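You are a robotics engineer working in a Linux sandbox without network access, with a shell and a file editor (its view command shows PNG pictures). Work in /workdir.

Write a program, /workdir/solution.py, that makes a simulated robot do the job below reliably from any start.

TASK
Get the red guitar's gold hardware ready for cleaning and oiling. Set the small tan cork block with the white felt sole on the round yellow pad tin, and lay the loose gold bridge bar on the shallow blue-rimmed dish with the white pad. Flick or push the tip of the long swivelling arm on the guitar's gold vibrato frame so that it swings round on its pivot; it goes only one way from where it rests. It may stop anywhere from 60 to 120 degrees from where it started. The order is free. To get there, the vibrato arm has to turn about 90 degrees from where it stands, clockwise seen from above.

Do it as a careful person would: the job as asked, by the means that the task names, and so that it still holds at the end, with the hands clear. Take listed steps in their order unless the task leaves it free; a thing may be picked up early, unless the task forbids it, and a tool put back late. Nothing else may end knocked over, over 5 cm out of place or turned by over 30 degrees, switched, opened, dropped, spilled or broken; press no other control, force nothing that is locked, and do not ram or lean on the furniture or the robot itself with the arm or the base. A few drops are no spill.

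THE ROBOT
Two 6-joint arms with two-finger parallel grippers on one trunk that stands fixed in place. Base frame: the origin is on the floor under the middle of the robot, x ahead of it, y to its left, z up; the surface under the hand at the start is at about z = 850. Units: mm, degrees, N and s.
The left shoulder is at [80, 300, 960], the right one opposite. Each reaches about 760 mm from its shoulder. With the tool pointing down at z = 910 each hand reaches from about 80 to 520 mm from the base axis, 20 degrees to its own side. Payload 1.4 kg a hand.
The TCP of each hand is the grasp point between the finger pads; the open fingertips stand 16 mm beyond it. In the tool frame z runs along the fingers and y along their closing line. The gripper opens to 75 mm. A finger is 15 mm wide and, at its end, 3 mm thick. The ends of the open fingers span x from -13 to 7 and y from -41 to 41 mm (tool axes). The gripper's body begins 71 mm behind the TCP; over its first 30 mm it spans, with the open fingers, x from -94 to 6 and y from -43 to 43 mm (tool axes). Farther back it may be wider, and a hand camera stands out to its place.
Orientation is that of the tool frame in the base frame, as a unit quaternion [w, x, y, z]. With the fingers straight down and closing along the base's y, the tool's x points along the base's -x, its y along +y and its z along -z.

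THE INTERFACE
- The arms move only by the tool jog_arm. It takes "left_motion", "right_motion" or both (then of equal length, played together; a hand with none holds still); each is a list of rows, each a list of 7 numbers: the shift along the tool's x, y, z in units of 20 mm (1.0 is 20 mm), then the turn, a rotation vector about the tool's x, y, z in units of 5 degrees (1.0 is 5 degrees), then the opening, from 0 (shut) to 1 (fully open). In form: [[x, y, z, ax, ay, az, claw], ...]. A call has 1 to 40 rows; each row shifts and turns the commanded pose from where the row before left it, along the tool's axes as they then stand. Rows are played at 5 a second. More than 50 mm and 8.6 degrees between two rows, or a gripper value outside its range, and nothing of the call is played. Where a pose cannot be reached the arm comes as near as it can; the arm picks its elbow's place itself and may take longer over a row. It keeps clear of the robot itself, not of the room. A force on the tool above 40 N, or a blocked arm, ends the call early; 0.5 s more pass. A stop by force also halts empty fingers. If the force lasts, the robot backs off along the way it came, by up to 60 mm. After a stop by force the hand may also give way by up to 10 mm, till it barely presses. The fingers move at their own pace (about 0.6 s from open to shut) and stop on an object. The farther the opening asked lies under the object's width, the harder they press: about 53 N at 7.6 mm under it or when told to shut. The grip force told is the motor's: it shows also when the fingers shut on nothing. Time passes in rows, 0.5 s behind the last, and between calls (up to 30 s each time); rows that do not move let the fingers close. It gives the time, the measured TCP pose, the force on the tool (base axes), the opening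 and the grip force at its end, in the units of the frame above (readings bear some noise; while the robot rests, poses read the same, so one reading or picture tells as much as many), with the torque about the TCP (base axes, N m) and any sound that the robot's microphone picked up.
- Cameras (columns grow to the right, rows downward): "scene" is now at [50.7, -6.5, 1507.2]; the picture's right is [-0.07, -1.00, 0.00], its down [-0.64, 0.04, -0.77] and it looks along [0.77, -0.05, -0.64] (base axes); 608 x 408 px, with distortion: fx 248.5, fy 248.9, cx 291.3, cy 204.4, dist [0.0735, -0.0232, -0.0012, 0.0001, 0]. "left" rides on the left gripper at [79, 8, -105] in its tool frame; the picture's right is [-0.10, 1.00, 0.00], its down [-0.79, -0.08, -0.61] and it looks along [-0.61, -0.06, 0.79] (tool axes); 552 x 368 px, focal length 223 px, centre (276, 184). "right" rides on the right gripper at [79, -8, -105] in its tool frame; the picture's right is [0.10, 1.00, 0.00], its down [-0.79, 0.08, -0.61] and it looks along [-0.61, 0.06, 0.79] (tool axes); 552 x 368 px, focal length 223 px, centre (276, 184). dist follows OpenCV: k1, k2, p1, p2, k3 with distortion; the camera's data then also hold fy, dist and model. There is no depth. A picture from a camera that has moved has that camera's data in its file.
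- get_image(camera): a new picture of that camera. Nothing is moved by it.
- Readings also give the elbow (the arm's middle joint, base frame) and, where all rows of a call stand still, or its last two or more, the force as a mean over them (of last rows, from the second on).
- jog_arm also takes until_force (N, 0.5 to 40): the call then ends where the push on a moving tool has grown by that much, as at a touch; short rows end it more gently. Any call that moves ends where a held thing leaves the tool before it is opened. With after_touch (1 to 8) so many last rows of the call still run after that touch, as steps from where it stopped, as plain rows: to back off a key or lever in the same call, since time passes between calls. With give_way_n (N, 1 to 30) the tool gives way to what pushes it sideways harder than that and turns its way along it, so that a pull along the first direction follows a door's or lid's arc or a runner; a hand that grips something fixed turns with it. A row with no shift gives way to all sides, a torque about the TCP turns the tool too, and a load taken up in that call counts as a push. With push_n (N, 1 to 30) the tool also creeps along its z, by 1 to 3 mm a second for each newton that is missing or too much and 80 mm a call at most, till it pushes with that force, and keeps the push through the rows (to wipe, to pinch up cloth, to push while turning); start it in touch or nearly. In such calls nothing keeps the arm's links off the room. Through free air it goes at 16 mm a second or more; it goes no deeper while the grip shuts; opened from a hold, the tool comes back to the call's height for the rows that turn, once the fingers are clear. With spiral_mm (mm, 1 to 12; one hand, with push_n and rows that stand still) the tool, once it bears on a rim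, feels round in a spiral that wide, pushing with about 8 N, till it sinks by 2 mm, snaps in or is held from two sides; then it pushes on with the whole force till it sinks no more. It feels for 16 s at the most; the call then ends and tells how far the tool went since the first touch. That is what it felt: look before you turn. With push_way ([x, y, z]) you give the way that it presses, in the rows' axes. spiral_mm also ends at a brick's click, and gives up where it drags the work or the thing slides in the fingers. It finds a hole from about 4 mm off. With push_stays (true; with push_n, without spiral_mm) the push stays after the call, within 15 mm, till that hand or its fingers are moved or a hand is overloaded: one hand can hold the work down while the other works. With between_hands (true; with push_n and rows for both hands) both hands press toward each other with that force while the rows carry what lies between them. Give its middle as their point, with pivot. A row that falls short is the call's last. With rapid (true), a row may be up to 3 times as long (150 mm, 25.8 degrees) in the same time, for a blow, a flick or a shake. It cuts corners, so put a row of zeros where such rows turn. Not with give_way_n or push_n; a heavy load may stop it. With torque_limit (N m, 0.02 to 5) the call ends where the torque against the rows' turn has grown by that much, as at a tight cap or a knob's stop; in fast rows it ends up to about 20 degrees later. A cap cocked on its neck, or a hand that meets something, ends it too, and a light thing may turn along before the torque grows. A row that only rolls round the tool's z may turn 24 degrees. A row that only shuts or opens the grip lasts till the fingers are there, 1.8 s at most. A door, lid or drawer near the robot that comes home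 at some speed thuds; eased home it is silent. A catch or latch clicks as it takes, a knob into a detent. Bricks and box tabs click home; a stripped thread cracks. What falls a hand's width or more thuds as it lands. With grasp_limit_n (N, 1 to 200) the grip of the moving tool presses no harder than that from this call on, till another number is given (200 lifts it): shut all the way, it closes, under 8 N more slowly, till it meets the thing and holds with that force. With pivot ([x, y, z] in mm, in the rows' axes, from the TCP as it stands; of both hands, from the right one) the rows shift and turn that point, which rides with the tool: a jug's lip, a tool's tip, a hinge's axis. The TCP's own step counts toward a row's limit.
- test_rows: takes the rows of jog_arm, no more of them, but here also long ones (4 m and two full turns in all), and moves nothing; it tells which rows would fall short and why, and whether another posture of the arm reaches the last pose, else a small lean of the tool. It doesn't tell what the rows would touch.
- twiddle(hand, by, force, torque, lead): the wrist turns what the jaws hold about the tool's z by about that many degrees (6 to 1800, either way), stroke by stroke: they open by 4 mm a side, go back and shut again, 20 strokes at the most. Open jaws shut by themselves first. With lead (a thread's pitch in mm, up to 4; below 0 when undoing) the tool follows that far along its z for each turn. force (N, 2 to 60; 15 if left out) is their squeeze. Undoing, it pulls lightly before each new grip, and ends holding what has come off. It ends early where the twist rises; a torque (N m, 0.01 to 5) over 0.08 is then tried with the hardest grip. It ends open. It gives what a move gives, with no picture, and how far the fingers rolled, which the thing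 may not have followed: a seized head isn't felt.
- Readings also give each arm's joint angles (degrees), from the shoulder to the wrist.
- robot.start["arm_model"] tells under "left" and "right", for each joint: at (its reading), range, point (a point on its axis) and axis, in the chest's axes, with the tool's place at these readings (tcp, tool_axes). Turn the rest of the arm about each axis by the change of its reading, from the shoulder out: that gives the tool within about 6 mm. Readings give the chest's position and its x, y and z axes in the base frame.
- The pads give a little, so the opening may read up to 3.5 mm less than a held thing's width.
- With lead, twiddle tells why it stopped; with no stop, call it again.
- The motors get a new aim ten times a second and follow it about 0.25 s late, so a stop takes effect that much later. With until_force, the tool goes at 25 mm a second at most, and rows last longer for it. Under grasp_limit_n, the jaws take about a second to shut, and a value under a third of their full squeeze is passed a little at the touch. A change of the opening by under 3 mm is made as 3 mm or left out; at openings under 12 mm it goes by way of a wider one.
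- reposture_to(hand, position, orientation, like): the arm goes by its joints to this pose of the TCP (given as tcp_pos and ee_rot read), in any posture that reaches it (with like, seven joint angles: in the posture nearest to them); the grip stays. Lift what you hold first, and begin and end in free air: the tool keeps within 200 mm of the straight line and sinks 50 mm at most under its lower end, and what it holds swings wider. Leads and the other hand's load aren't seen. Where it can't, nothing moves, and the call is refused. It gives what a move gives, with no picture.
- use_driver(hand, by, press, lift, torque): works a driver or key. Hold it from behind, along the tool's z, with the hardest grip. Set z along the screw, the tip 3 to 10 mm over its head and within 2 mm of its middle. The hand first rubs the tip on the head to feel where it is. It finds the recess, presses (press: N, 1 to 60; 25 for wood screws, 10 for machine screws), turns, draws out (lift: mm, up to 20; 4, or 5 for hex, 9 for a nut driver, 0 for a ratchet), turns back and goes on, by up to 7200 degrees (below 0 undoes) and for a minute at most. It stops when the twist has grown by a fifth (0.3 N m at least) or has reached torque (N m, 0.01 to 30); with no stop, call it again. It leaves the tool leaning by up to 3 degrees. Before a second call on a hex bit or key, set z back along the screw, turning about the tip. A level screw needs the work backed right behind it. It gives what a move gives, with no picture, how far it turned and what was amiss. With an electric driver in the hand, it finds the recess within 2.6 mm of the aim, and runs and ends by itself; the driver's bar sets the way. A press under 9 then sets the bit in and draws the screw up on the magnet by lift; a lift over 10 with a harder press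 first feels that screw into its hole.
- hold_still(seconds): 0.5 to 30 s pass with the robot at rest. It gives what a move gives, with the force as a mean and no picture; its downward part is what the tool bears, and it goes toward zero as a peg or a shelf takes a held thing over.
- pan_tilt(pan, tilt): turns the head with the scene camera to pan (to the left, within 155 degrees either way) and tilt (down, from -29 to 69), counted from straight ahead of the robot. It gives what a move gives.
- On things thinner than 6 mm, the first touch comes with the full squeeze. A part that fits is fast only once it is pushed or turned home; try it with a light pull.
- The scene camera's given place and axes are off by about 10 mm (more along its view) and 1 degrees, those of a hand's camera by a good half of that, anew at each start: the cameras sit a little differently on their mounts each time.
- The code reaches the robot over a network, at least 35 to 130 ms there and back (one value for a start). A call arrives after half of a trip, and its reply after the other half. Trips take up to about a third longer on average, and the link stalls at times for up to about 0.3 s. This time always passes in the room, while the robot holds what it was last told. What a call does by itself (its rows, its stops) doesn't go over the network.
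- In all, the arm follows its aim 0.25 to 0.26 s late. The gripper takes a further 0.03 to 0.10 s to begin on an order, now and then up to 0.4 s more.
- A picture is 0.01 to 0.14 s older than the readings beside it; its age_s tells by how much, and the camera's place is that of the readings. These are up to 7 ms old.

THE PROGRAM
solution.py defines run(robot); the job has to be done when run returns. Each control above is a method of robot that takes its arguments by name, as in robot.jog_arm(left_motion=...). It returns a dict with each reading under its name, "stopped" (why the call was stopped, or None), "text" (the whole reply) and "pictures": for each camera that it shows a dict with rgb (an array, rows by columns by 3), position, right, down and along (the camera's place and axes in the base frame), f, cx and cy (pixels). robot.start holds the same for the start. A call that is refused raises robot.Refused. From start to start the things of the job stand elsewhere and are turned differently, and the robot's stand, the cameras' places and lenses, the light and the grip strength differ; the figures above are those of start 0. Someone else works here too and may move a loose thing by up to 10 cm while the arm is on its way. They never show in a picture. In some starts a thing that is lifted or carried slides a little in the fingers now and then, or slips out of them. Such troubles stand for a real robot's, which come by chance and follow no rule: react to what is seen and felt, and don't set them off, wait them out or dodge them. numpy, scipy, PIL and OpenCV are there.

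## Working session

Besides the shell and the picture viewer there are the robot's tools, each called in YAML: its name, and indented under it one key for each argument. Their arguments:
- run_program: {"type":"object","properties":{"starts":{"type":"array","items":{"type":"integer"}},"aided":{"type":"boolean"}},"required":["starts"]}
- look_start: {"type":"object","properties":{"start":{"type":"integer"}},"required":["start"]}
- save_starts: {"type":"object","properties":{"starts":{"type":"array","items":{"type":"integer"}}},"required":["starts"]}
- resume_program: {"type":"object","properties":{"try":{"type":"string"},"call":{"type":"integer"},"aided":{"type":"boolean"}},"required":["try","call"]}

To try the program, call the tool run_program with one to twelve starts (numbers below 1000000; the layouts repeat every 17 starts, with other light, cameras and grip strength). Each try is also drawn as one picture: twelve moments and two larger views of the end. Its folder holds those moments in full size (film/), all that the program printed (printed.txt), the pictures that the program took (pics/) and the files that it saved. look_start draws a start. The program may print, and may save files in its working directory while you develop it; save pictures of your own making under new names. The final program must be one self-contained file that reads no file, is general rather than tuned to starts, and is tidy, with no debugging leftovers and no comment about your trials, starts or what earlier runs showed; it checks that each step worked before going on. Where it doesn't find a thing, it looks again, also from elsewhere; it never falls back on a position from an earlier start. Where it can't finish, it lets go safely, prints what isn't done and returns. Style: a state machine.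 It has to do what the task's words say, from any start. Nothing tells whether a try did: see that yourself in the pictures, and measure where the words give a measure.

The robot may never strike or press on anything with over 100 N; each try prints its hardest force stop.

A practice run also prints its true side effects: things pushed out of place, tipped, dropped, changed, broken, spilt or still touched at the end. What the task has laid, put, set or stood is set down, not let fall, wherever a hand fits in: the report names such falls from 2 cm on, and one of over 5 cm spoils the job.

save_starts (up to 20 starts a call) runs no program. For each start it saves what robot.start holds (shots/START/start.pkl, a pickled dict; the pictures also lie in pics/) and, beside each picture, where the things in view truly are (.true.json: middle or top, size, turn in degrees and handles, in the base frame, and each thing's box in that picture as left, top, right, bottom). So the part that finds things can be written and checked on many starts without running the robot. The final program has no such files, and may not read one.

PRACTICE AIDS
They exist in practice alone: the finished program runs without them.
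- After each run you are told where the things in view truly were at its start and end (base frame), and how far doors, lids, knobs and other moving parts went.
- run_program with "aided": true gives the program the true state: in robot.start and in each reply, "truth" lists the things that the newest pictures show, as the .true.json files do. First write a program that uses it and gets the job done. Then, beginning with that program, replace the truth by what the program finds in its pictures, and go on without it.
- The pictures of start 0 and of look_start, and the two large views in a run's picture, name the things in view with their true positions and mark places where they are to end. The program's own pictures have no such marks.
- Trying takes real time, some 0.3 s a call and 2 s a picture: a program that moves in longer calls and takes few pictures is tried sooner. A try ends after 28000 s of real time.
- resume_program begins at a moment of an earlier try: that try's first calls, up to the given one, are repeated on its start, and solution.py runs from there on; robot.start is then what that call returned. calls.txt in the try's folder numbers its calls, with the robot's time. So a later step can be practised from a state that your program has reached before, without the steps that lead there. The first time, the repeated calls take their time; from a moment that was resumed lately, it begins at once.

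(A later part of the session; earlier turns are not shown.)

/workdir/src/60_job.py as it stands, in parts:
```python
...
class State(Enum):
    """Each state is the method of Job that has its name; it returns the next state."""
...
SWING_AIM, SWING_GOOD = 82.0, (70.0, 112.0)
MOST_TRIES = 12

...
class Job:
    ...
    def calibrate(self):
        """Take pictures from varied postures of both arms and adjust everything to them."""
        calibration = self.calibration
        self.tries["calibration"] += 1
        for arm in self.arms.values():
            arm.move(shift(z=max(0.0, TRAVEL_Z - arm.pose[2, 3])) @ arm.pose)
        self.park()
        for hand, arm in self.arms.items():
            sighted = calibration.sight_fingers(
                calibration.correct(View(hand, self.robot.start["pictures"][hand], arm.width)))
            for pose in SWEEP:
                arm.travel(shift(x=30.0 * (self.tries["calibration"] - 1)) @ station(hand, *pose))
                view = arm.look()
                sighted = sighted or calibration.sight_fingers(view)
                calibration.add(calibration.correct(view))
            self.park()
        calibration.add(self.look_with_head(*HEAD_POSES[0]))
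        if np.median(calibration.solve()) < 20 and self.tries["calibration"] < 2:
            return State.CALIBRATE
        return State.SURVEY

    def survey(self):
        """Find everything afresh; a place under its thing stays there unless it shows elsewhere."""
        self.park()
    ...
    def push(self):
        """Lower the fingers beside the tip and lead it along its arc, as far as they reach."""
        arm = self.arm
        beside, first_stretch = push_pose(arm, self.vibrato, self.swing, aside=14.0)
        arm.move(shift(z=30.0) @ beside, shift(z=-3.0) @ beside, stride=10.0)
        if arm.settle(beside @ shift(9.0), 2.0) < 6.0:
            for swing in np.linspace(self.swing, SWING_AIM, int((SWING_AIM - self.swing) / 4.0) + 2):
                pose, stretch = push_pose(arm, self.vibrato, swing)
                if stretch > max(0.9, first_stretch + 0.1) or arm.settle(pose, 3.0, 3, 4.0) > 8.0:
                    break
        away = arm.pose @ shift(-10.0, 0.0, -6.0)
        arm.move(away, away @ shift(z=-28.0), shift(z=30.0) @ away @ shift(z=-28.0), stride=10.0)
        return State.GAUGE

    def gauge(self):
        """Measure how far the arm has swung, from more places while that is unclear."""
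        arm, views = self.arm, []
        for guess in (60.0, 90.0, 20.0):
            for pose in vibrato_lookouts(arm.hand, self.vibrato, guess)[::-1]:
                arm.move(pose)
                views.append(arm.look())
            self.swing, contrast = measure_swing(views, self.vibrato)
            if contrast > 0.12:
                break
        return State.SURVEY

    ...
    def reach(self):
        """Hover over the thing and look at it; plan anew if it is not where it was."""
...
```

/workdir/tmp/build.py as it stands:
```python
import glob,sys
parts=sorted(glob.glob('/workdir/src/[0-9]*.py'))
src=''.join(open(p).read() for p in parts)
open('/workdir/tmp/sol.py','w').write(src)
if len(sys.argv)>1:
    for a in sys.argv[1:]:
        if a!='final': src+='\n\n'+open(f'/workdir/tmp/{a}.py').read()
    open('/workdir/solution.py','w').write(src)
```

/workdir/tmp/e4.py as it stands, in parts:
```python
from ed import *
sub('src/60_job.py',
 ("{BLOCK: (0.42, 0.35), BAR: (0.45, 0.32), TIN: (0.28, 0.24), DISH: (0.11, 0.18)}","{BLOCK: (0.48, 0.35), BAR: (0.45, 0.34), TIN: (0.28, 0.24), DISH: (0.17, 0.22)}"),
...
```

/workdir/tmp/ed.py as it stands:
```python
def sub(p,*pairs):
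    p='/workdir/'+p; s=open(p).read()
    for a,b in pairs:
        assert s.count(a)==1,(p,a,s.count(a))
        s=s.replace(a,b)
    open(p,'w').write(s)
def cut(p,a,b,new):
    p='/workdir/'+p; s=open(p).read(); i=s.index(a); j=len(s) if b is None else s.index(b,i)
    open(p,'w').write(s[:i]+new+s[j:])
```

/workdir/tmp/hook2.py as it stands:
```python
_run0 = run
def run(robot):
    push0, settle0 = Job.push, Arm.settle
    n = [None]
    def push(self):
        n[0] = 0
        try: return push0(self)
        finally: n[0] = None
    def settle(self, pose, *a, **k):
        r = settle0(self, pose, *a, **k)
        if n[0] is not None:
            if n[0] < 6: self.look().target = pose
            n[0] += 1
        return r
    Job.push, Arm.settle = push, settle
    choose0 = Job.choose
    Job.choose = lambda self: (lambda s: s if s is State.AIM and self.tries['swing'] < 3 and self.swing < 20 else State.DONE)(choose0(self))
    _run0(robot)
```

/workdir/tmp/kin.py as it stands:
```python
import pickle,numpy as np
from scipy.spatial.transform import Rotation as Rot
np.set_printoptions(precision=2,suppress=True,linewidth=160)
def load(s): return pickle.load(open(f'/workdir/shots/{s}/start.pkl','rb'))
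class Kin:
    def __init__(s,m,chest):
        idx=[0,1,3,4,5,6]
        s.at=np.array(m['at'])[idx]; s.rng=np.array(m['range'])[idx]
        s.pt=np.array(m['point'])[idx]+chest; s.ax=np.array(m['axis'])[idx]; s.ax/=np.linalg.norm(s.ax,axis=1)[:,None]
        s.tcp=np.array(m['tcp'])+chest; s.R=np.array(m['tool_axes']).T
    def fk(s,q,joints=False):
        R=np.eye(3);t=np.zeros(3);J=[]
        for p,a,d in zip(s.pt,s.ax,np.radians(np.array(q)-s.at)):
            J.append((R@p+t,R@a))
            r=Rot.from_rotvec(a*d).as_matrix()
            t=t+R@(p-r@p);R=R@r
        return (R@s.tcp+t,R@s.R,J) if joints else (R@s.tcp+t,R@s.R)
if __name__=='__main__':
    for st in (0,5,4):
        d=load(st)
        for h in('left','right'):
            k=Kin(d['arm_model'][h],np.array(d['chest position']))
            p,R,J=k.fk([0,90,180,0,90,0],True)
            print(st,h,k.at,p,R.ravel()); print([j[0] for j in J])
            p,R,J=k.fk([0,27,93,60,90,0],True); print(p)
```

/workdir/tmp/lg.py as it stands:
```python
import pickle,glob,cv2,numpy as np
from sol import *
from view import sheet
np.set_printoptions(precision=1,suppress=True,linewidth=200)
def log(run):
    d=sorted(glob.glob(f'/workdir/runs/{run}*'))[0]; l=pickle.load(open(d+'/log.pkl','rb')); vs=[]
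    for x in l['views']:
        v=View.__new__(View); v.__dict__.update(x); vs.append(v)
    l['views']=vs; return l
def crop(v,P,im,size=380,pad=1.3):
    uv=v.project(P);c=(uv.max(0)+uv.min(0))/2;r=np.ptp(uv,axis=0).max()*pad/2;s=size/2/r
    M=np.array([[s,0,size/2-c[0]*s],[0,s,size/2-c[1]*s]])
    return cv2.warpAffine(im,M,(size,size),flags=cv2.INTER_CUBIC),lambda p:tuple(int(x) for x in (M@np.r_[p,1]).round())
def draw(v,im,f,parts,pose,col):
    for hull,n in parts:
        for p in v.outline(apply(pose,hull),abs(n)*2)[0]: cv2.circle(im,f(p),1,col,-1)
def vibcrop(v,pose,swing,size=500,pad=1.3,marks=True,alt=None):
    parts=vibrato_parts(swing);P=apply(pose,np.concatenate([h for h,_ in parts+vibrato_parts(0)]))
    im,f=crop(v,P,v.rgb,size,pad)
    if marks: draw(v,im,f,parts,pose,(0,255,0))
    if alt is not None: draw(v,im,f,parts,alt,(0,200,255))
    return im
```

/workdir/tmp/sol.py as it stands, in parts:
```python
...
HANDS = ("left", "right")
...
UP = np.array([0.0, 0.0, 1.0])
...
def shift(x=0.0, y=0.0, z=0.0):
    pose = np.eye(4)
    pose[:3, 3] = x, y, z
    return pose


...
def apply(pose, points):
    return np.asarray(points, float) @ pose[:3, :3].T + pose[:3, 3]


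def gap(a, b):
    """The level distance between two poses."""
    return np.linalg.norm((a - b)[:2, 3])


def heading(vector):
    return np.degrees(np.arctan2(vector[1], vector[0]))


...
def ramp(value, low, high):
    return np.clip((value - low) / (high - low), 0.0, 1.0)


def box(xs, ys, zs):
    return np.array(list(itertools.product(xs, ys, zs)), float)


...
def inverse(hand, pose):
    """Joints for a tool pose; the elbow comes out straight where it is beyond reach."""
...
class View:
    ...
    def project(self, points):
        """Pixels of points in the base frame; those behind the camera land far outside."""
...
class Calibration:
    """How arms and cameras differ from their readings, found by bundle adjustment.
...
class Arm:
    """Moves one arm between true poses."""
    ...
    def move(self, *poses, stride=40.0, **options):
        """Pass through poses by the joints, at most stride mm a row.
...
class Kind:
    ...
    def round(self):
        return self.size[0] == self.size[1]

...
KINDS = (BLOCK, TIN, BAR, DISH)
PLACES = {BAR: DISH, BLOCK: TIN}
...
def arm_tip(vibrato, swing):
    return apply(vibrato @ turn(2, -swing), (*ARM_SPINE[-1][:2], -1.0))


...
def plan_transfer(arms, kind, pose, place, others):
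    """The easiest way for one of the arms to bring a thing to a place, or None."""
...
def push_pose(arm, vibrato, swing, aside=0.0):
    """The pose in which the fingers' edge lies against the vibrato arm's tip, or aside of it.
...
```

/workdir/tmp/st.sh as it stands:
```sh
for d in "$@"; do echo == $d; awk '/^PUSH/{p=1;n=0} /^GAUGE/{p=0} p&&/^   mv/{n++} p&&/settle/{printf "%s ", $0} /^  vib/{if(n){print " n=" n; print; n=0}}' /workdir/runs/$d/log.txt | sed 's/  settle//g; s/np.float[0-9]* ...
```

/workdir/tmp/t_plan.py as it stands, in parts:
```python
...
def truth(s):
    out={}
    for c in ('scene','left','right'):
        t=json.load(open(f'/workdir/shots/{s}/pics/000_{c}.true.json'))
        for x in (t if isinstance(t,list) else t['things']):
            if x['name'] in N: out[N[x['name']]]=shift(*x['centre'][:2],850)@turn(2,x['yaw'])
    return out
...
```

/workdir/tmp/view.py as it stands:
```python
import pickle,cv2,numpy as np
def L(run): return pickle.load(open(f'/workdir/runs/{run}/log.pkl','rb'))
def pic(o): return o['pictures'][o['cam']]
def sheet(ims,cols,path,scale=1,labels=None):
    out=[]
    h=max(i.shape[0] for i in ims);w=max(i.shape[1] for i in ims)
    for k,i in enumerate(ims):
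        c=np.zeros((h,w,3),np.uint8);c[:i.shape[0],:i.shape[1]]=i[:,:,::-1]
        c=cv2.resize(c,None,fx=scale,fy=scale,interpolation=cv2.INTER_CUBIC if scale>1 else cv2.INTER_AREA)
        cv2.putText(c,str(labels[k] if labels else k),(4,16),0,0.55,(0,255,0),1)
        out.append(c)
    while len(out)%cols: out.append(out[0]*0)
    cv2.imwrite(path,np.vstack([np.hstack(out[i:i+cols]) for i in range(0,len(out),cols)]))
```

```bash
cd /workdir/tmp; cat > v4.py <<'E'
from lg import *
import sys
ims=[];lab=[]
for run in sys.argv[1:]:
    l=log(run)
    for i,v in enumerate(l['views']):
        if v.state!='PUSH': continue
        P=apply(v.tool,box((7,),(-22,22),(-22,22)))
        im,f=crop(v,P,v.rgb,210,1.25)
        im=np.clip(255*(im/255.)**0.6,0,255).astype(np.uint8)
        for y in (-10,-5,0,5,10):
            for z in (16,11,6,1,-4): cv2.circle(im,f(v.project(apply(v.tool,(7,y,z)))),1,(0,255,255) if y else (255,0,255),-1)
        tip=arm_tip(v.vib,v.swing); cv2.circle(im,f(v.project(tip)),3,(0,255,0),1)
        ims.append(im); lab.append('%s %d dz%.0f'%(run[9:],i,(v.tool-v.target)[2,3]))
sheet(ims,6,'o.png',labels=lab)
E
python3 v4.py 016_start14 016_start16 016_start12;  bash st.sh 016_start14 016_start16 016_start12 | cut -c1-120
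```

```text
== 016_start14
 [-1 -0 -3] [-0 -0 -2] [-1 -0 -4] [-1 0 -4] [-0 -0 -2] [-0 2 -0] [-0 0 1] [0 0 0] [-0 0 0] [1 0 3] [-0 0 -3] [-1 0 -1] [
 vib [854 106 936 ] -112 swing 2 [2]
 [0 1 4] [-0 -0 -3] [-0 -0 -2] [-0 -1 -2] [-1 -1 -1] [-1 -3 -2 ] [-2 -3 -0] [-2 -5 -1] [-3 -7 -1] n=29
 vib [856 105 935] -112 swing 25 [23]
== 016_start16
 [-0 0 -1] [-0 -1 -0] [-1 0 -2] [-1 0 -3] [-0 1 -3 ] [0 0 0] [-0 0 -0] [-0 1 0] [0 0 2 ] [-0 -0 -1] [-0 0 -1] [-1 -0 -0]
 vib [853 111 937] -112 swing 2 [2]
 [ 0 0 -0] [ 0 -0 2] [-0 0 0] [-0 -1 -0] [-0 -1 -1] [-0 -2 -0] [-1 -2 -1] [-1 -3 -1] [ 0 -1 2] [-0 0 -2] [-0 0 -1] [-0 1
 vib [853 110 937] -112 swing 86 [83]
== 016_start12
 [-0 -1 -1] [-0 0 0] [-0 0 -2] [-1 -0 -2] [-1 -1 -1] [-1 -3 -2] [-2 -2 -2] [-2 -3 -2] [-3 -5 -1] [-0 -0 0] [0 1 1] [-1 -
 vib [855 108 935] -112 swing 86 [83]
```

View /workdir/tmp/o.png

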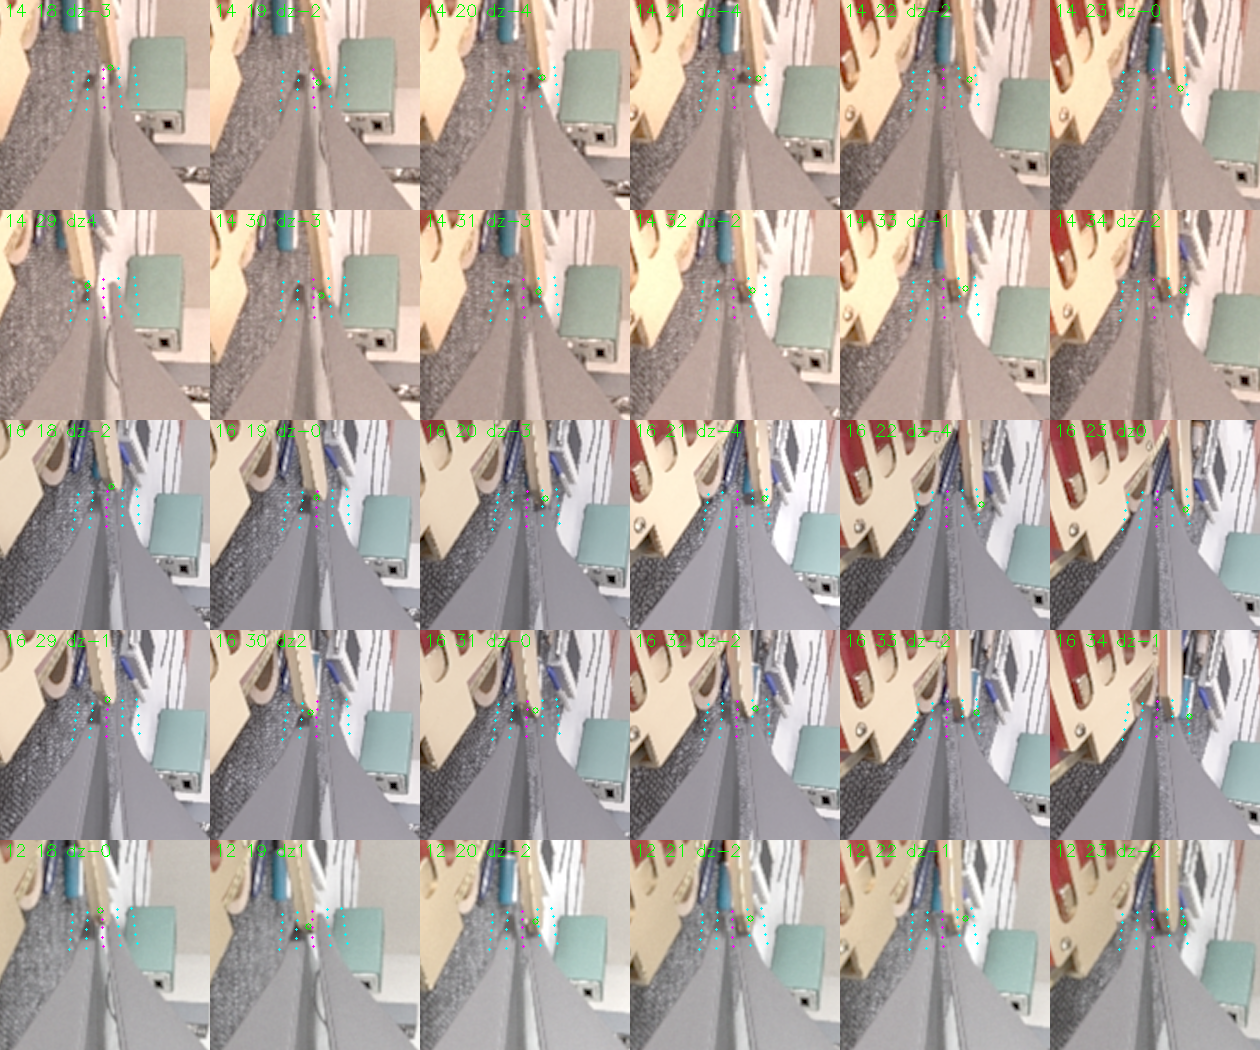

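```bash
cd /workdir/tmp; awk '/^PUSH/{n++} n==2' ../runs/016_start14/log.txt | grep '^   mv' | head -32 | sed 's/  */ /g; s/rot \[[^]]*\]//; s/ w .*//'; echo; awk '/^PUSH/{n++} n==1' ../runs/016_start12/log.txt | grep '^   mv' | head -34 | sed 's/  */ /g; s/rot \[[^]]*\]//; s/ w .*//'; python3 - <<'E'
from lg import *
l=log('016_start14'); v=l['views'][-2]
class A: pass
st=l['start']; c=Calibration(st); c.errors=l['errors']; arm=Arm(type('R',(),{'start':st})(),'left',c)
for s in range(0,83,8):
    p,k=push_pose(arm,v.vib,s); t0,t1=arm_tip(v.vib,s),arm_tip(v.vib,s+1); d=(t1-t0)@p[:3,:3]
    print(s,'stretch %.2f'%k,'tip in tool',apply(np.linalg.inv(p),t0),'motion/deg',d.round(2).tolist(),inverse('left',p))
E
```

```text
 mv 105 l [756.9 6.9 923.4] err [-1.2 -0.1 -8.3]  e 30/20 F [ 7.8 -3.7 -0.3]
 mv 106 l [762. 15.3 923.1] err [ -0.3 0.4 -11.6]  e 28/17 F [ 0. -0.5 -0.2]
 mv 107 l [762.1 15.5 925.3] err [-0.3 0.6 -9.3]  e 29/18 F [-2.2 2. -1.1]
 mv 108 l [761.5 14.4 939.3] err [-0.8 -0.5 4.7]  e 30/19 F [ 9.9 -4.2 -4. ]
 mv 109 l [762.9 16. 939.1] err [0.5 1.1 4.4]  e 29/17 F [ 5. -2.5 0.7]
 mv 111 l [763.2 19.6 931.4] err [-1.2 0.2 -3.3]  e 30/20 F [-1.5 0.5 1. ]
 mv 112 l [764.1 19.6 927.4] err [-0.3 0.2 -7.3]  e 29/18 F [-5.2 1.4 0.6]
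 mv 113 l [764.4 19.2 931.6] err [-0. -0.2 -3.1]  e 29/18 F [ 4.1 -2.2 -2.1]
 mv 115 l [759.1 22.2 931.6] err [-1.5 -2.4 -2.9]  e 32/22 F [14.7 -6.8 -3.7]
 mv 116 l [760.2 25. 931.2] err [-0.5 0.4 -3.3]  e 31/22 F [ 9. -5.9 -2.2]
 mv 117 l [760. 23.7 931.6] err [-0.7 -0.8 -2.9]  e 31/21 F [ 9. -4.8 -3.1]
 mv 119 l [756.1 26.5 929.6] err [-1.1 -3.5 -4.7]  e 33/24 F [ 8.6 -2.8 -1.9]
 mv 120 l [756.2 28.8 931.3] err [-1.1 -1.2 -3. ]  e 33/24 F [ 3.9 -2.3 -2.1]
 mv 121 l [757. 28.8 931.7] err [-0.3 -1.3 -2.6]  e 32/23 F [-1.4 0.6 -1.5]
 mv 123 l [752.9 33.4 932.3] err [-1. -2.7 -1.7]  e 35/27 F [10.8 -6.5 -2.4]
 mv 124 l [752.6 34.5 932.5] err [-1.3 -1.6 -1.6]  e 35/27 F [ 7.4 -5.5 -2. ]
 mv 126 l [749.3 39.1 931.9] err [-1.7 -3.4 -1.9]  e 36/29 F [ 6.4 -5.2 -1.9]
 mv 127 l [749.7 39.1 932. ] err [-1.3 -3.4 -1.9]  e 36/28 F [-1.7 -0.9 -1.2]
 mv 128 l [749.6 39.5 931.8] err [-1.4 -3. -2. ]  e 36/29 F [-3.1 0.4 -1.4]
 mv 130 l [746.6 44.4 932. ] err [-2. -4.7 -1.6]  e 38/30 F [ 5.7 -6.5 -1.1]
 mv 131 l [746.4 44.8 931.2] err [-2.2 -4.4 -2.4]  e 37/30 F [-10.6 2. -1. ]
 mv 132 l [746.6 45.4 932.7] err [-2. -3.8 -0.8]  e 37/30 F [ 3.8 -5.5 -0.3]
 mv 133 l [744.9 48.2 931.9] err [-1.5 -7.9 -1.5]  e 39/32 F [ 5. -6.2 -1.4]
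 mv 134 l [744. 49.3 931.4] err [-2.5 -6.8 -2. ]  e 39/32 F [ 1.1 -4.6 0.1]
 mv 135 l [743.9 50.4 932.2] err [-2.5 -5.7 -1.1]  e 38/31 F [ 3.6 -5.3 -2.5]
 mv 136 l [741.1 55.4 932.5] err [-3.7 -7.9 -0.7]  e 40/33 F [ 1.4 -4.1 -1. ]
 mv 137 l [741.4 55.5 931.6] err [-3.3 -7.8 -1.5]  e 40/33 F [-9.9 0.2 0.9]
 mv 138 l [741.3 55.7 931.5] err [-3.4 -7.5 -1.6]  e 40/33 F [-12.2 1.7 1.4]
 mv 139 l [708.5 64.4 968.2] err [ 0.5 8.4 -5.3]  e 53/48 F [-6. 1.9 -2.4]
 mv 140 l [710.8 130.7 981.8] err [-0.9 2. -2.5]  e 57/53 F [-2.1 0.2 -0.7]
 mv 142 l [ 692.2 153.3 1036.1] err [-0.3 1.2 0.8]  e 60/56 F [-1.9 1. -0.9]
 mv 144 l [327.9 420.1 989.6] err [-2.1 0.1 -0.4]  e 83/81 F [2.5 0.3 0.6]

 mv 43 l [760.8 7.1 931.2] err [-0. 1.5 -0.4]  e 26/21 F [0.6 0. 2.2]
 mv 44 l [764.9 15.6 927.3] err [-0.1 2. -7.3]  e 25/20 F [-8.6 4.5 0.4]
 mv 45 l [764.2 14.1 928. ] err [-0.8 0.5 -6.6]  e 24/19 F [-5.8 2.1 -1. ]
 mv 46 l [764.5 12.6 933.4] err [-0.5 -1. -1.1]  e 25/20 F [-8. 2.8 0. ]
 mv 48 l [766.9 18.3 934.9] err [-0.1 0.1 0.3]  e 25/20 F [ 2.9 -1.7 -0.8]
 mv 50 l [761.4 20.2 929.7] err [-1.5 -3. -4.7]  e 28/23 F [16.3 -7.2 -2. ]
 mv 51 l [762.1 23.6 930.5] err [-0.8 0.4 -3.9]  e 28/23 F [ 1.1 -1.1 -2.1]
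 mv 52 l [762.1 23.7 932.1] err [-0.8 0.5 -2.3]  e 28/23 F [15.8 -6.8 -2.3]
 mv 54 l [757.7 26.5 929.4] err [-1.4 -2.4 -4.8]  e 30/25 F [ 3.6 -1.8 -2.3]
 mv 55 l [758.2 28. 930.3] err [-1. -0.8 -3.9]  e 29/25 F [-6.2 1.8 -0.6]
 mv 56 l [758.2 28. 931.9] err [-1. -0.8 -2.2]  e 30/25 F [13. -7.1 -3.1]
 mv 58 l [754.2 33.1 932.1] err [-1.3 -1.8 -1.8]  e 32/29 F [ 7.3 -4.6 -2. ]
 mv 60 l [750.3 38. 929.5] err [-2.2 -3.3 -4. ]  e 33/30 F [ 8.9 -6.4 -2.5]
 mv 61 l [750.2 38.7 930. ] err [-2.3 -2.6 -3.6]  e 33/29 F [-3.7 -0.3 -2.9]
 mv 62 l [751.2 38.1 931. ] err [-1.4 -3.2 -2.6]  e 33/29 F [-3.9 -0.2 -1.6]
 mv 64 l [748.3 42.7 931.6] err [-1.3 -5.4 -1.8]  e 36/32 F [14. -8.4 -1.8]
 mv 65 l [747.8 44.3 930.8] err [-1.8 -3.8 -2.6]  e 35/32 F [ 1.5 -3.1 -1.8]
 mv 66 l [747.6 45.3 931. ] err [-2. -2.8 -2.4]  e 35/31 F [ 2.3 -3.6 0.3]
 mv 67 l [744.6 50.8 930.6] err [-2.7 -4.3 -2.5]  e 36/33 F [ 4.8 -5.9 -0.3]
 mv 68 l [744.5 51.1 930.1] err [-2.8 -4. -3. ]  e 36/33 F [-2.8 -2.8 0.4]
 mv 69 l [744.5 51.2 930.3] err [-2.8 -3.9 -2.8]  e 36/33 F [-9. 1. 0.2]
 mv 70 l [742.5 55.2 930.6] err [-2.7 -7.3 -2.3]  e 38/35 F [ 2.1 -4.2 0.4]
 mv 71 l [742. 56.7 930.9] err [-3.2 -5.8 -2. ]  e 38/35 F [-3.6 -1.8 -0.9]
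 mv 72 l [742. 57.2 931.2] err [-3.2 -5.3 -1.7]  e 37/34 F [-8.3 -0.8 -0.9]
 mv 73 l [741.4 58.6 931.2] err [ -2.4 -11.4 -1.5]  e 38/35 F [ 4.4 -6. -0.1]
 mv 74 l [747.2 88.3 932.1] err [ 3.4 18.3 -0.6]  e 39/36 F [ 4.7 -2. -1.3]
 mv 75 l [742.9 69.4 933. ] err [-0.9 -0.6 0.4]  e 38/35 F [-6.3 3. 0. ]
 mv 76 l [742.5 79.1 926.4] err [-0.2 1.5 -6.1]  e 40/37 F [ 3.4 -1.9 -1.4]
 mv 77 l [741.5 77.3 927.6] err [-1.2 -0.4 -4.9]  e 40/37 F [-1.7 1.3 -3.5]
 mv 78 l [742.8 78.9 933.9] err [0.1 1.2 1.5]  e 40/37 F [ 1.1 0.1 -1.6]
 mv 79 l [740.3 87.6 928.5] err [-1.8 2.1 -3.8]  e 41/38 F [-5.4 1.3 -0.7]
 mv 80 l [741.1 85.2 933.6] err [-1. -0.3 1.3]  e 40/37 F [-6. 3.7 1.3]
 mv 81 l [743.1 95.6 930.3] err [ 1.2 2.3 -1.9]  e 41/38 F [ 4.3 -2.6 -0.6]
 mv 82 l [741.2 92.9 928.4] err [-0.7 -0.4 -3.8]  e 41/38 F [ 3.6 -0.2 -1.6]
0 stretch 1.10 tip in tool [10.  -0.   2.9] motion/deg [0.56, -0.36, -1.91] [-23.9 -15.9  28.   -1.5  -5.5  91. ]
8 stretch 0.84 tip in tool [10.  -0.   0.6] motion/deg [0.96, -0.44, -1.72] [-24.5 -19.7  32.3   1.6  -0.8  90.2]
16 stretch 0.64 tip in tool [10.  -0.  -1.2] motion/deg [1.3, -0.45, -1.48] [-24.6 -22.6  35.6   4.    2.7  89.2]
24 stretch 0.48 tip in tool [10.   0.  -2.7] motion/deg [1.57, -0.42, -1.2] [-24.3 -24.8  38.1   6.1   5.4  88.1]
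32 stretch 0.38 tip in tool [10.   0.  -3.6] motion/deg [1.78, -0.34, -0.9] [-23.7 -26.8  40.7   6.9   7.   87.3]
40 stretch 0.30 tip in tool [10.   0.  -4.3] motion/deg [1.92, -0.23, -0.59] [-22.9 -28.1  42.4   7.8   8.3  86.6]
48 stretch 0.24 tip in tool [10.   0.  -4.8] motion/deg [2.0, -0.11, -0.26] [-21.8 -28.9  43.2   8.7   9.3  86.1]
56 stretch 0.22 tip in tool [10.  0. -5.] motion/deg [2.02, 0.02, 0.05] [-20.6 -29.3  43.7   8.8   9.6  85.9]
64 stretch 0.22 tip in tool [10.  0. -5.] motion/deg [1.99, 0.15, 0.35] [-19.3 -29.2  43.5   9.    9.6  85.9]
72 stretch 0.26 tip in tool [10.   0.  -4.7] motion/deg [1.9, 0.26, 0.63] [-17.9 -28.7  43.    8.3   9.   86.3]
80 stretch 0.32 tip in tool [10.   0.  -4.1] motion/deg [1.79, 0.35, 0.88] [-16.4 -27.6  41.6   7.7   8.   86.8]
```

```bash
cd /workdir/tmp; cat > e5.py <<'E'
from ed import *
cut('src/60_job.py','    def push(self):','        away = arm.pose','''    def push(self):
        """Lower the fingers beside the tip and lead it along its arc, as far as they reach.

        They press a little into the tip at first, where its lever is short and the arm yields.
        """
        arm = self.arm
        vibrato = shift(z=PUSH_HEIGHTS[self.tries["miss"] % len(PUSH_HEIGHTS)]) @ self.vibrato
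        beside, first_stretch = push_pose(arm, vibrato, self.swing, aside=14.0)
        arm.move(shift(z=30.0) @ beside, shift(z=-3.0) @ beside, stride=10.0)
        if arm.settle(beside @ shift(9.0), 2.0) < 6.0:
            for swing in np.linspace(self.swing, SWING_AIM, int((SWING_AIM - self.swing) / 4.0) + 2):
                pose, stretch = push_pose(arm, vibrato, swing, aside=-4.0 * ramp(swing, 60.0, 10.0))
                if stretch > max(0.9, first_stretch + 0.1) or arm.settle(pose, 3.0, 3, 4.0) > 12.0:
                    break
''')
sub('src/60_job.py',
 ("MOST_TRIES = 12","PUSH_HEIGHTS = (2.5, 4.5, 0.0)  # of the fingers over the tip: the next one after each miss\nMOST_TRIES = 12"),
 ("        arm, views = self.arm, []\n        for guess","        arm, views, before = self.arm, [], self.swing\n        for guess"),
 ("""                break
        return State.SURVEY

    # ------------------------------------------------------------------ states: pick""","""                break
        self.tries["miss"] += self.swing < before + 8.0
        return State.SURVEY

    # ------------------------------------------------------------------ states: pick"""))
E
python3 e5.py; sed -i "s/ and self.swing < 20//" hook2.py; python3 build.py hook hook2
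```

```text
(no output)
```

run_program:
  starts: [14,16,116,103,105,102]
  aided: true

```text
start 14: the program ran to its end; ended at 168 s after 123 calls; force stops 0; side effects: none; picture: runs/017_start14/film.png
truly, at the start (base frame, mm): felt polishing block middle [425.0, -29.0, 864.0], turned 17.0 degrees; oil pad tin middle [510.0, -151.0, 856.0], turned 39.0 degrees; gold guitar bridge middle [519.0, 146.0, 857.0], turned 154.0 degrees; alcohol pad dish middle [361.0, 236.0, 856.0], turned -13.0 degrees; vibrato arm middle [813.0, 79.0, 942.0], turned to 0.0 degrees (shut 0.0, open 130.0); guitar pick middle [448.0, -350.0, 851.0], turned -90.0 degrees; gold control knob middle [598.0, 272.0, 857.0], turned -90.0 degrees; guitar pick middle [596.0, -221.0, 851.0], turned 40.0 degrees; gold control knob middle [620.0, 310.0, 857.0], turned -90.0 degrees; soldering block middle [620.0, -385.0, 859.0], turned -90.0 degrees; gold control knob middle [635.0, 380.0, 857.0], turned -90.0 degrees; gold control knob middle [400.0, 30.0, 857.0], turned -90.0 degrees; guitar pick middle [692.0, -279.0, 853.0], turned 110.0 degrees; felt oil dauber middle [610.0, 530.0, 877.0], turned -55.0 degrees; guitar pick middle [750.0, -297.0, 853.0], turned -15.0 degrees; tone link middle [747.0, 248.0, 905.0]
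truly, at the end (base frame, mm): felt polishing block middle [425.0, -29.0, 864.0], turned 17.0 degrees; oil pad tin middle [510.0, -151.0, 856.0], turned 39.0 degrees; gold guitar bridge middle [519.0, 146.0, 857.0], turned 154.0 degrees; alcohol pad dish middle [361.0, 236.0, 856.0], turned -13.0 degrees; vibrato arm middle [823.0, 144.0, 942.0], turned to 82.1 degrees (shut 0.0, open 130.0); guitar pick middle [448.0, -350.0, 851.0], turned -90.0 degrees; soldering block middle [620.0, -385.0, 859.0], turned -90.0 degrees; felt oil dauber middle [610.0, 530.0, 877.0], turned -55.0 degrees; gold control knob middle [598.0, 272.0, 857.0], turned -90.0 degrees; gold control knob middle [635.0, 380.0, 857.0], turned -90.0 degrees; gold control knob middle [620.0, 310.0, 857.0], turned -90.0 degrees; guitar pick middle [596.0, -221.0, 851.0], turned 40.0 degrees; brass wool tip cleaner middle [650.0, -570.0, 863.0], turned -90.0 degrees; guitar pick middle [692.0, -279.0, 853.0], turned 110.0 degrees; gold control knob middle [400.0, 30.0, 857.0], turned -90.0 degrees; soldering iron middle [719.0, -470.0, 898.0], turned 180.0 degrees
truly, parts that move: vibrato arm turns from 0 (shut) to 130 (open) degrees: 0 at the start, 0 to 82.1 on the way, 82.1 at the end; bridge tone pot shaft turns from 0 (shut) to 300 (open) degrees: 205 at the start, 205 to 205 on the way, 205 at the end; bridge volume pot shaft turns from 0 (shut) to 300 (open) degrees: 260 at the start, 260 to 260 on the way, 260 at the end; neck tone pot shaft turns from 0 (shut) to 300 (open) degrees: 95 at the start, 95 to 95 on the way, 95 at the end; vibrato rocker turns from -2 (shut) to 12 (open) degrees: -0 at the start, -0.8 to 0.6 on the way, 0.2 at the end
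CaSuChAiPuGaSuCh t 167.9 swing 85

start 16: the program ran to its end; ended at 126 s after 98 calls; force stops 0; side effects: none; picture: runs/017_start16/film.png
truly, at the start (base frame, mm): felt polishing block middle [496.0, -88.0, 864.0], turned -9.0 degrees; oil pad tin middle [461.0, -291.0, 856.0], turned 159.0 degrees; gold guitar bridge middle [422.0, 109.0, 857.0], turned -39.0 degrees; alcohol pad dish middle [495.0, 333.0, 856.0], turned -110.0 degrees; vibrato arm middle [813.0, 79.0, 942.0], turned to 0.0 degrees (shut 0.0, open 130.0); guitar pick middle [448.0, -350.0, 851.0], turned -90.0 degrees; gold control knob middle [598.0, 272.0, 857.0], turned -90.0 degrees; guitar pick middle [596.0, -221.0, 851.0], turned 40.0 degrees; gold control knob middle [620.0, 310.0, 857.0], turned -90.0 degrees; soldering block middle [620.0, -385.0, 859.0], turned -90.0 degrees; gold control knob middle [635.0, 380.0, 857.0], turned -90.0 degrees; gold control knob middle [400.0, 30.0, 857.0], turned -90.0 degrees; guitar pick middle [692.0, -279.0, 853.0], turned 110.0 degrees; felt oil dauber middle [610.0, 530.0, 877.0], turned -55.0 degrees; tone link middle [747.0, 248.0, 905.0]; guitar pick middle [750.0, -297.0, 853.0], turned -15.0 degrees
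truly, at the end (base frame, mm): felt polishing block middle [496.0, -88.0, 864.0], turned -9.0 degrees; oil pad tin middle [461.0, -291.0, 856.0], turned 159.0 degrees; gold guitar bridge middle [422.0, 109.0, 857.0], turned -39.0 degrees; alcohol pad dish middle [495.0, 333.0, 856.0], turned -110.0 degrees; vibrato arm middle [822.0, 144.0, 942.0], turned to 81.3 degrees (shut 0.0, open 130.0); guitar pick middle [448.0, -350.0, 851.0], turned -90.0 degrees; soldering block middle [620.0, -385.0, 859.0], turned -90.0 degrees; felt oil dauber middle [610.0, 530.0, 877.0], turned -55.0 degrees; gold control knob middle [598.0, 272.0, 857.0], turned -90.0 degrees; gold control knob middle [635.0, 380.0, 857.0], turned -90.0 degrees; gold control knob middle [620.0, 310.0, 857.0], turned -90.0 degrees; guitar pick middle [596.0, -221.0, 851.0], turned 40.0 degrees; brass wool tip cleaner middle [650.0, -570.0, 863.0], turned -90.0 degrees; guitar pick middle [692.0, -279.0, 853.0], turned 110.0 degrees; gold control knob middle [400.0, 30.0, 857.0], turned -90.0 degrees; soldering iron middle [719.0, -470.0, 898.0], turned 180.0 degrees
truly, parts that move: vibrato arm turns from 0 (shut) to 130 (open) degrees: 0 at the start, 0 to 81.3 on the way, 81.3 at the end; bridge tone pot shaft turns from 0 (shut) to 300 (open) degrees: 205 at the start, 205 to 205 on the way, 205 at the end; bridge volume pot shaft turns from 0 (shut) to 300 (open) degrees: 260 at the start, 260 to 260 on the way, 260 at the end; vibrato rocker turns from -2 (shut) to 12 (open) degrees: -0 at the start, -0.3 to 0.3 on the way, 0.2 at the end
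CaSuChAiPuGaSuCh t 126.4 swing 84

start 116: the program ran to its end; ended at 140 s after 101 calls; force stops 0; side effects: none; picture: runs/017_start116/film.png
truly, at the start (base frame, mm): felt polishing block middle [425.0, -29.0, 864.0], turned 17.0 degrees; oil pad tin middle [510.0, -151.0, 856.0], turned 39.0 degrees; gold guitar bridge middle [519.0, 146.0, 857.0], turned 154.0 degrees; alcohol pad dish middle [361.0, 236.0, 856.0], turned -13.0 degrees; vibrato arm middle [813.0, 79.0, 942.0], turned to 0.0 degrees (shut 0.0, open 130.0); guitar pick middle [448.0, -350.0, 851.0], turned -90.0 degrees; gold control knob middle [598.0, 272.0, 857.0], turned -90.0 degrees; guitar pick middle [596.0, -221.0, 851.0], turned 40.0 degrees; gold control knob middle [620.0, 310.0, 857.0], turned -90.0 degrees; soldering block middle [620.0, -385.0, 859.0], turned -90.0 degrees; gold control knob middle [635.0, 380.0, 857.0], turned -90.0 degrees; gold control knob middle [400.0, 30.0, 857.0], turned -90.0 degrees; guitar pick middle [692.0, -279.0, 853.0], turned 110.0 degrees; felt oil dauber middle [610.0, 530.0, 877.0], turned -55.0 degrees; guitar pick middle [750.0, -297.0, 853.0], turned -15.0 degrees; tone link middle [747.0, 248.0, 905.0]
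truly, at the end (base frame, mm): felt polishing block middle [425.0, -29.0, 864.0], turned 17.0 degrees; oil pad tin middle [510.0, -151.0, 856.0], turned 39.0 degrees; gold guitar bridge middle [519.0, 146.0, 857.0], turned 154.0 degrees; alcohol pad dish middle [361.0, 236.0, 856.0], turned -13.0 degrees; vibrato arm middle [823.0, 144.0, 942.0], turned to 82.7 degrees (shut 0.0, open 130.0); guitar pick middle [448.0, -350.0, 851.0], turned -90.0 degrees; soldering block middle [620.0, -385.0, 859.0], turned -90.0 degrees; felt oil dauber middle [610.0, 530.0, 877.0], turned -55.0 degrees; gold control knob middle [598.0, 272.0, 857.0], turned -90.0 degrees; gold control knob middle [635.0, 380.0, 857.0], turned -90.0 degrees; gold control knob middle [620.0, 310.0, 857.0], turned -90.0 degrees; guitar pick middle [596.0, -221.0, 851.0], turned 40.0 degrees; brass wool tip cleaner middle [650.0, -570.0, 863.0], turned -90.0 degrees; guitar pick middle [692.0, -279.0, 853.0], turned 110.0 degrees; gold control knob middle [400.0, 30.0, 857.0], turned -90.0 degrees; soldering iron middle [719.0, -470.0, 898.0], turned 180.0 degrees
truly, parts that move: vibrato arm turns from 0 (shut) to 130 (open) degrees: 0 at the start, 0 to 82.7 on the way, 82.7 at the end; bridge tone pot shaft turns from 0 (shut) to 300 (open) degrees: 205 at the start, 205 to 205 on the way, 205 at the end; bridge volume pot shaft turns from 0 (shut) to 300 (open) degrees: 260 at the start, 260 to 260 on the way, 260 at the end; neck tone pot shaft turns from 0 (shut) to 300 (open) degrees: 95 at the start, 95 to 95 on the way, 95 at the end; vibrato rocker turns from -2 (shut) to 12 (open) degrees: -0 at the start, -0.4 to 0.6 on the way, 0.2 at the end
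CaSuChAiPuGaSuCh t 140.1 swing 85

start 103: the program ran to its end; ended at 136 s after 101 calls; force stops 0; side effects: none; picture: runs/017_start103/film.png
truly, at the start (base frame, mm): felt polishing block middle [421.0, -51.0, 864.0], turned -72.0 degrees; oil pad tin middle [501.0, -198.0, 856.0], turned 3.0 degrees; gold guitar bridge middle [508.0, 7.0, 857.0], turned -17.0 degrees; alcohol pad dish middle [447.0, 292.0, 856.0], turned 114.0 degrees; vibrato arm middle [813.0, 79.0, 942.0], turned to 0.0 degrees (shut 0.0, open 130.0); guitar pick middle [448.0, -350.0, 851.0], turned -90.0 degrees; gold control knob middle [598.0, 272.0, 857.0], turned -90.0 degrees; guitar pick middle [596.0, -221.0, 851.0], turned 40.0 degrees; gold control knob middle [620.0, 310.0, 857.0], turned -90.0 degrees; soldering block middle [620.0, -385.0, 859.0], turned -90.0 degrees; gold control knob middle [400.0, 30.0, 857.0], turned -90.0 degrees; guitar pick middle [692.0, -279.0, 853.0], turned 110.0 degrees; felt oil dauber middle [610.0, 530.0, 877.0], turned -55.0 degrees; tone link middle [747.0, 248.0, 905.0]; guitar pick middle [750.0, -297.0, 853.0], turned -15.0 degrees; neck tone pot middle [762.0, 277.0, 914.0], turned -118.0 degrees
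truly, at the end (base frame, mm): felt polishing block middle [421.0, -51.0, 864.0], turned -72.0 degrees; oil pad tin middle [501.0, -198.0, 856.0], turned 3.0 degrees; gold guitar bridge middle [508.0, 7.0, 857.0], turned -17.0 degrees; alcohol pad dish middle [447.0, 292.0, 856.0], turned 114.0 degrees; vibrato arm middle [822.0, 144.0, 942.0], turned to 81.5 degrees (shut 0.0, open 130.0); guitar pick middle [448.0, -350.0, 851.0], turned -90.0 degrees; soldering block middle [620.0, -385.0, 859.0], turned -90.0 degrees; felt oil dauber middle [610.0, 530.0, 877.0], turned -55.0 degrees; gold control knob middle [598.0, 272.0, 857.0], turned -90.0 degrees; gold control knob middle [635.0, 380.0, 857.0], turned -90.0 degrees; gold control knob middle [620.0, 310.0, 857.0], turned -90.0 degrees; guitar pick middle [596.0, -221.0, 851.0], turned 40.0 degrees; brass wool tip cleaner middle [650.0, -570.0, 863.0], turned -90.0 degrees; guitar pick middle [692.0, -279.0, 853.0], turned 110.0 degrees; gold control knob middle [400.0, 30.0, 857.0], turned -90.0 degrees; soldering iron middle [719.0, -470.0, 898.0], turned 180.0 degrees
truly, parts that move: vibrato arm turns from 0 (shut) to 130 (open) degrees: 0 at the start, 0 to 81.5 on the way, 81.5 at the end; bridge tone pot shaft turns from 0 (shut) to 300 (open) degrees: 205 at the start, 205 to 205 on the way, 205 at the end; vibrato rocker turns from -2 (shut) to 12 (open) degrees: -0 at the start, -0 to 0.9 on the way, 0.2 at the end; bridge volume pot shaft turns from 0 (shut) to 300 (open) degrees: 260 at the start, 260 to 260 on the way, 260 at the end
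CaSuChAiPuGaSuCh t 135.8 swing 84

start 105: the program ran to its end; ended at 129 s after 97 calls; force stops 0; side effects: none; picture: runs/017_start105/film.png
truly, at the start (base frame, mm): felt polishing block middle [467.0, 17.0, 864.0], turned 53.0 degrees; oil pad tin middle [507.0, -78.0, 856.0], turned 150.0 degrees; gold guitar bridge middle [528.0, 151.0, 857.0], turned -5.0 degrees; alcohol pad dish middle [411.0, 177.0, 856.0], turned 159.0 degrees; vibrato arm middle [813.0, 79.0, 942.0], turned to 0.0 degrees (shut 0.0, open 130.0); guitar pick middle [448.0, -350.0, 851.0], turned -90.0 degrees; gold control knob middle [598.0, 272.0, 857.0], turned -90.0 degrees; guitar pick middle [596.0, -221.0, 851.0], turned 40.0 degrees; gold control knob middle [620.0, 310.0, 857.0], turned -90.0 degrees; soldering block middle [620.0, -385.0, 859.0], turned -90.0 degrees; gold control knob middle [635.0, 380.0, 857.0], turned -90.0 degrees; gold control knob middle [400.0, 30.0, 857.0], turned -90.0 degrees; guitar pick middle [692.0, -279.0, 853.0], turned 110.0 degrees; felt oil dauber middle [610.0, 530.0, 877.0], turned -55.0 degrees; tone link middle [747.0, 248.0, 905.0]; guitar pick middle [750.0, -297.0, 853.0], turned -15.0 degrees
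truly, at the end (base frame, mm): felt polishing block middle [467.0, 17.0, 864.0], turned 53.0 degrees; oil pad tin middle [507.0, -78.0, 856.0], turned 150.0 degrees; gold guitar bridge middle [528.0, 151.0, 857.0], turned -5.0 degrees; alcohol pad dish middle [411.0, 177.0, 856.0], turned 159.0 degrees; vibrato arm middle [823.0, 144.0, 942.0], turned to 82.8 degrees (shut 0.0, open 130.0); guitar pick middle [448.0, -350.0, 851.0], turned -90.0 degrees; soldering block middle [620.0, -385.0, 859.0], turned -90.0 degrees; felt oil dauber middle [610.0, 530.0, 877.0], turned -55.0 degrees; gold control knob middle [598.0, 272.0, 857.0], turned -90.0 degrees; gold control knob middle [635.0, 380.0, 857.0], turned -90.0 degrees; gold control knob middle [620.0, 310.0, 857.0], turned -90.0 degrees; guitar pick middle [596.0, -221.0, 851.0], turned 40.0 degrees; brass wool tip cleaner middle [650.0, -570.0, 863.0], turned -90.0 degrees; guitar pick middle [692.0, -279.0, 853.0], turned 110.0 degrees; gold control knob middle [400.0, 30.0, 857.0], turned -90.0 degrees; soldering iron middle [719.0, -470.0, 898.0], turned 180.0 degrees
truly, parts that move: vibrato arm turns from 0 (shut) to 130 (open) degrees: 0 at the start, 0 to 82.8 on the way, 82.8 at the end; bridge tone pot shaft turns from 0 (shut) to 300 (open) degrees: 205 at the start, 205 to 205 on the way, 205 at the end; bridge volume pot shaft turns from 0 (shut) to 300 (open) degrees: 260 at the start, 260 to 260 on the way, 260 at the end; vibrato rocker turns from -2 (shut) to 12 (open) degrees: -0 at the start, -0.2 to 0.6 on the way, 0.2 at the end
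CaSuChAiPuGaSuCh t 128.5 swing 85

start 102: the program ran to its end; ended at 143 s after 109 calls; force stops 0; side effects: none; picture: runs/017_start102/film.png
truly, at the start (base frame, mm): felt polishing block middle [494.0, -92.0, 864.0], turned 25.0 degrees; oil pad tin middle [479.0, -271.0, 856.0], turned -111.0 degrees; gold guitar bridge middle [462.0, -25.0, 857.0], turned 20.0 degrees; alcohol pad dish middle [476.0, 188.0, 856.0], turned -147.0 degrees; vibrato arm middle [813.0, -21.0, 942.0], turned to 0.0 degrees (shut 0.0, open 130.0); guitar pick middle [448.0, -450.0, 851.0], turned -90.0 degrees; guitar pick middle [596.0, -321.0, 851.0], turned 40.0 degrees; gold control knob middle [400.0, -70.0, 857.0], turned -90.0 degrees; gold control knob middle [635.0, 280.0, 857.0], turned -90.0 degrees; gold control knob middle [598.0, 172.0, 857.0], turned -90.0 degrees; gold control knob middle [620.0, 210.0, 857.0], turned -90.0 degrees; soldering block middle [620.0, -485.0, 859.0], turned -90.0 degrees; guitar pick middle [692.0, -379.0, 853.0], turned 110.0 degrees; guitar pick middle [750.0, -397.0, 853.0], turned -15.0 degrees; tone link middle [747.0, 148.0, 905.0]; neck tone pot middle [762.0, 177.0, 914.0], turned -118.0 degrees
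truly, at the end (base frame, mm): felt polishing block middle [494.0, -92.0, 864.0], turned 25.0 degrees; oil pad tin middle [479.0, -271.0, 856.0], turned -111.0 degrees; gold guitar bridge middle [462.0, -25.0, 857.0], turned 20.0 degrees; alcohol pad dish middle [476.0, 188.0, 856.0], turned -147.0 degrees; vibrato arm middle [822.0, 44.0, 942.0], turned to 81.4 degrees (shut 0.0, open 130.0); guitar pick middle [448.0, -450.0, 851.0], turned -90.0 degrees; felt oil dauber middle [610.0, 430.0, 877.0], turned -55.0 degrees; guitar pick middle [596.0, -321.0, 851.0], turned 40.0 degrees; soldering block middle [620.0, -485.0, 859.0], turned -90.0 degrees; gold control knob middle [635.0, 280.0, 857.0], turned -90.0 degrees; gold control knob middle [400.0, -70.0, 857.0], turned -90.0 degrees; gold control knob middle [620.0, 210.0, 857.0], turned -90.0 degrees; guitar pick middle [692.0, -379.0, 853.0], turned 110.0 degrees; gold control knob middle [598.0, 172.0, 857.0], turned -90.0 degrees; brass wool tip cleaner middle [650.0, -670.0, 863.0], turned -90.0 degrees; guitar pick middle [750.0, -397.0, 853.0], turned -15.0 degrees
truly, parts that move: vibrato arm turns from 0 (shut) to 130 (open) degrees: 0 at the start, 0 to 81.4 on the way, 81.4 at the end; neck tone pot shaft turns from 0 (shut) to 300 (open) degrees: 95 at the start, 95 to 95 on the way, 95 at the end; bridge tone pot shaft turns from 0 (shut) to 300 (open) degrees: 205 at the start, 205 to 205 on the way, 205 at the end; vibrato rocker turns from -2 (shut) to 12 (open) degrees: -0 at the start, -0.1 to 0.4 on the way, 0.2 at the end; bridge volume pot shaft turns from 0 (shut) to 300 (open) degrees: 260 at the start, 260 to 260 on the way, 260 at the end
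CaSuChAiPuGaSuChAiPuGaSuCh t 142.4 swing 86
```

```bash
cd /workdir/tmp; python3 build.py hook; sed -n 1,25p t_plan.py; cat > t_reach.py <<'E'
from lg import *
from kin import load
from t_plan import truth
import sys,time
rng=np.random.default_rng(int(sys.argv[1]))
st=load(0); c=Calibration(st); R=type('R',(),{'start':st})(); arms=[Arm(R,h,c) for h in HANDS]
n=bad=0;t0=time.time()
while time.time()-t0<100:
    s=rng.integers(17);T=truth(s);k=KINDS[rng.integers(4)]
    if len(T)<4: continue
    a=rng.uniform(0,2*np.pi);r=rng.uniform(50,100)
    T[k]=shift(r*np.cos(a),r*np.sin(a))@T[k]
    if any(gap(T[k],T[o])<70 for o in T if o is not k): continue
    th=k if k in PLACES else [t for t,b in PLACES.items() if b is k][0]; base=PLACES[th]
    others=[(o.size,T[o]) for o in T if o is not th]; goal=T[base][:3,3]+11.5*UP
    p=plan_transfer(arms,th,T[th],goal,others);n+=1
    if p is None:
        spot=(400,5,850); p=plan_transfer(arms,th,T[th],spot,others)
        q=p and plan_transfer(arms,th,p.goal,goal,others)
        if not q: bad+=1; print(s,k.name,T[k][:2,3].round(),round(heading(T[k][:,0])),'pick' if not p else 'place')
print(bad,'of',n)
E
(OMP_NUM_THREADS=1 python3 t_reach.py 1 > d1.txt &); OMP_NUM_THREADS=1 python3 t_reach.py 2; sleep 4; cat d1.txt
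```

```text
from sol import *
import json,time
np.set_printoptions(precision=1,suppress=True,linewidth=170)
N={'felt polishing block':BLOCK,'oil pad tin':TIN,'gold guitar bridge':BAR,'alcohol pad dish':DISH}
def truth(s):
    out={}
    for c in ('scene','left','right'):
        t=json.load(open(f'/workdir/shots/{s}/pics/000_{c}.true.json'))
        for x in (t if isinstance(t,list) else t['things']):
            if x['name'] in N: out[N[x['name']]]=shift(*x['centre'][:2],850)@turn(2,x['yaw'])
    return out
if __name__=='__main__':
  for s in range(17):
    T=truth(s);line=f'{s:2d}'
    for k in PLACES:
        if k not in T or PLACES[k] not in T: line+=' ?';continue
        line+=f' | {T[k][:2,3]} {heading(T[k][:2,0]):4.0f}>{T[PLACES[k]][:2,3]}'
        for h in HANDS:
            best=(np.inf,None)
            for c,g in grips(k):
                if c>best[0]: break
                a=strain(h,T[k]@g,shift(z=CARRY)@T[k]@g)
                if a==np.inf: continue
                P=T[PLACES[k]][:3,3];d=heading(P-arm_base(h))
                b=min(strain(h,shift(*P)@shift(z=CARRY)@turn(2,d+y)@g) for y in range(0,360,30))
7 bridge bar [616.  35.] -121 pick
7 bridge bar [609.  15.] -121 pick
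7 bridge bar [580.  64.] -121 pick
8 cork block [631. -19.] 56 pick
7 bridge bar [575.  72.] -121 pick
8 cork block [614.  -3.] 56 pick
6 of 951
7 bridge bar [602.  38.] -121 pick
7 bridge bar [594.  66.] -121 pick
11 bridge bar [617. -32.] 126 pick
7 bridge bar [619.  23.] -121 pick
11 bridge bar [607. -26.] 126 pick
5 of 941
```

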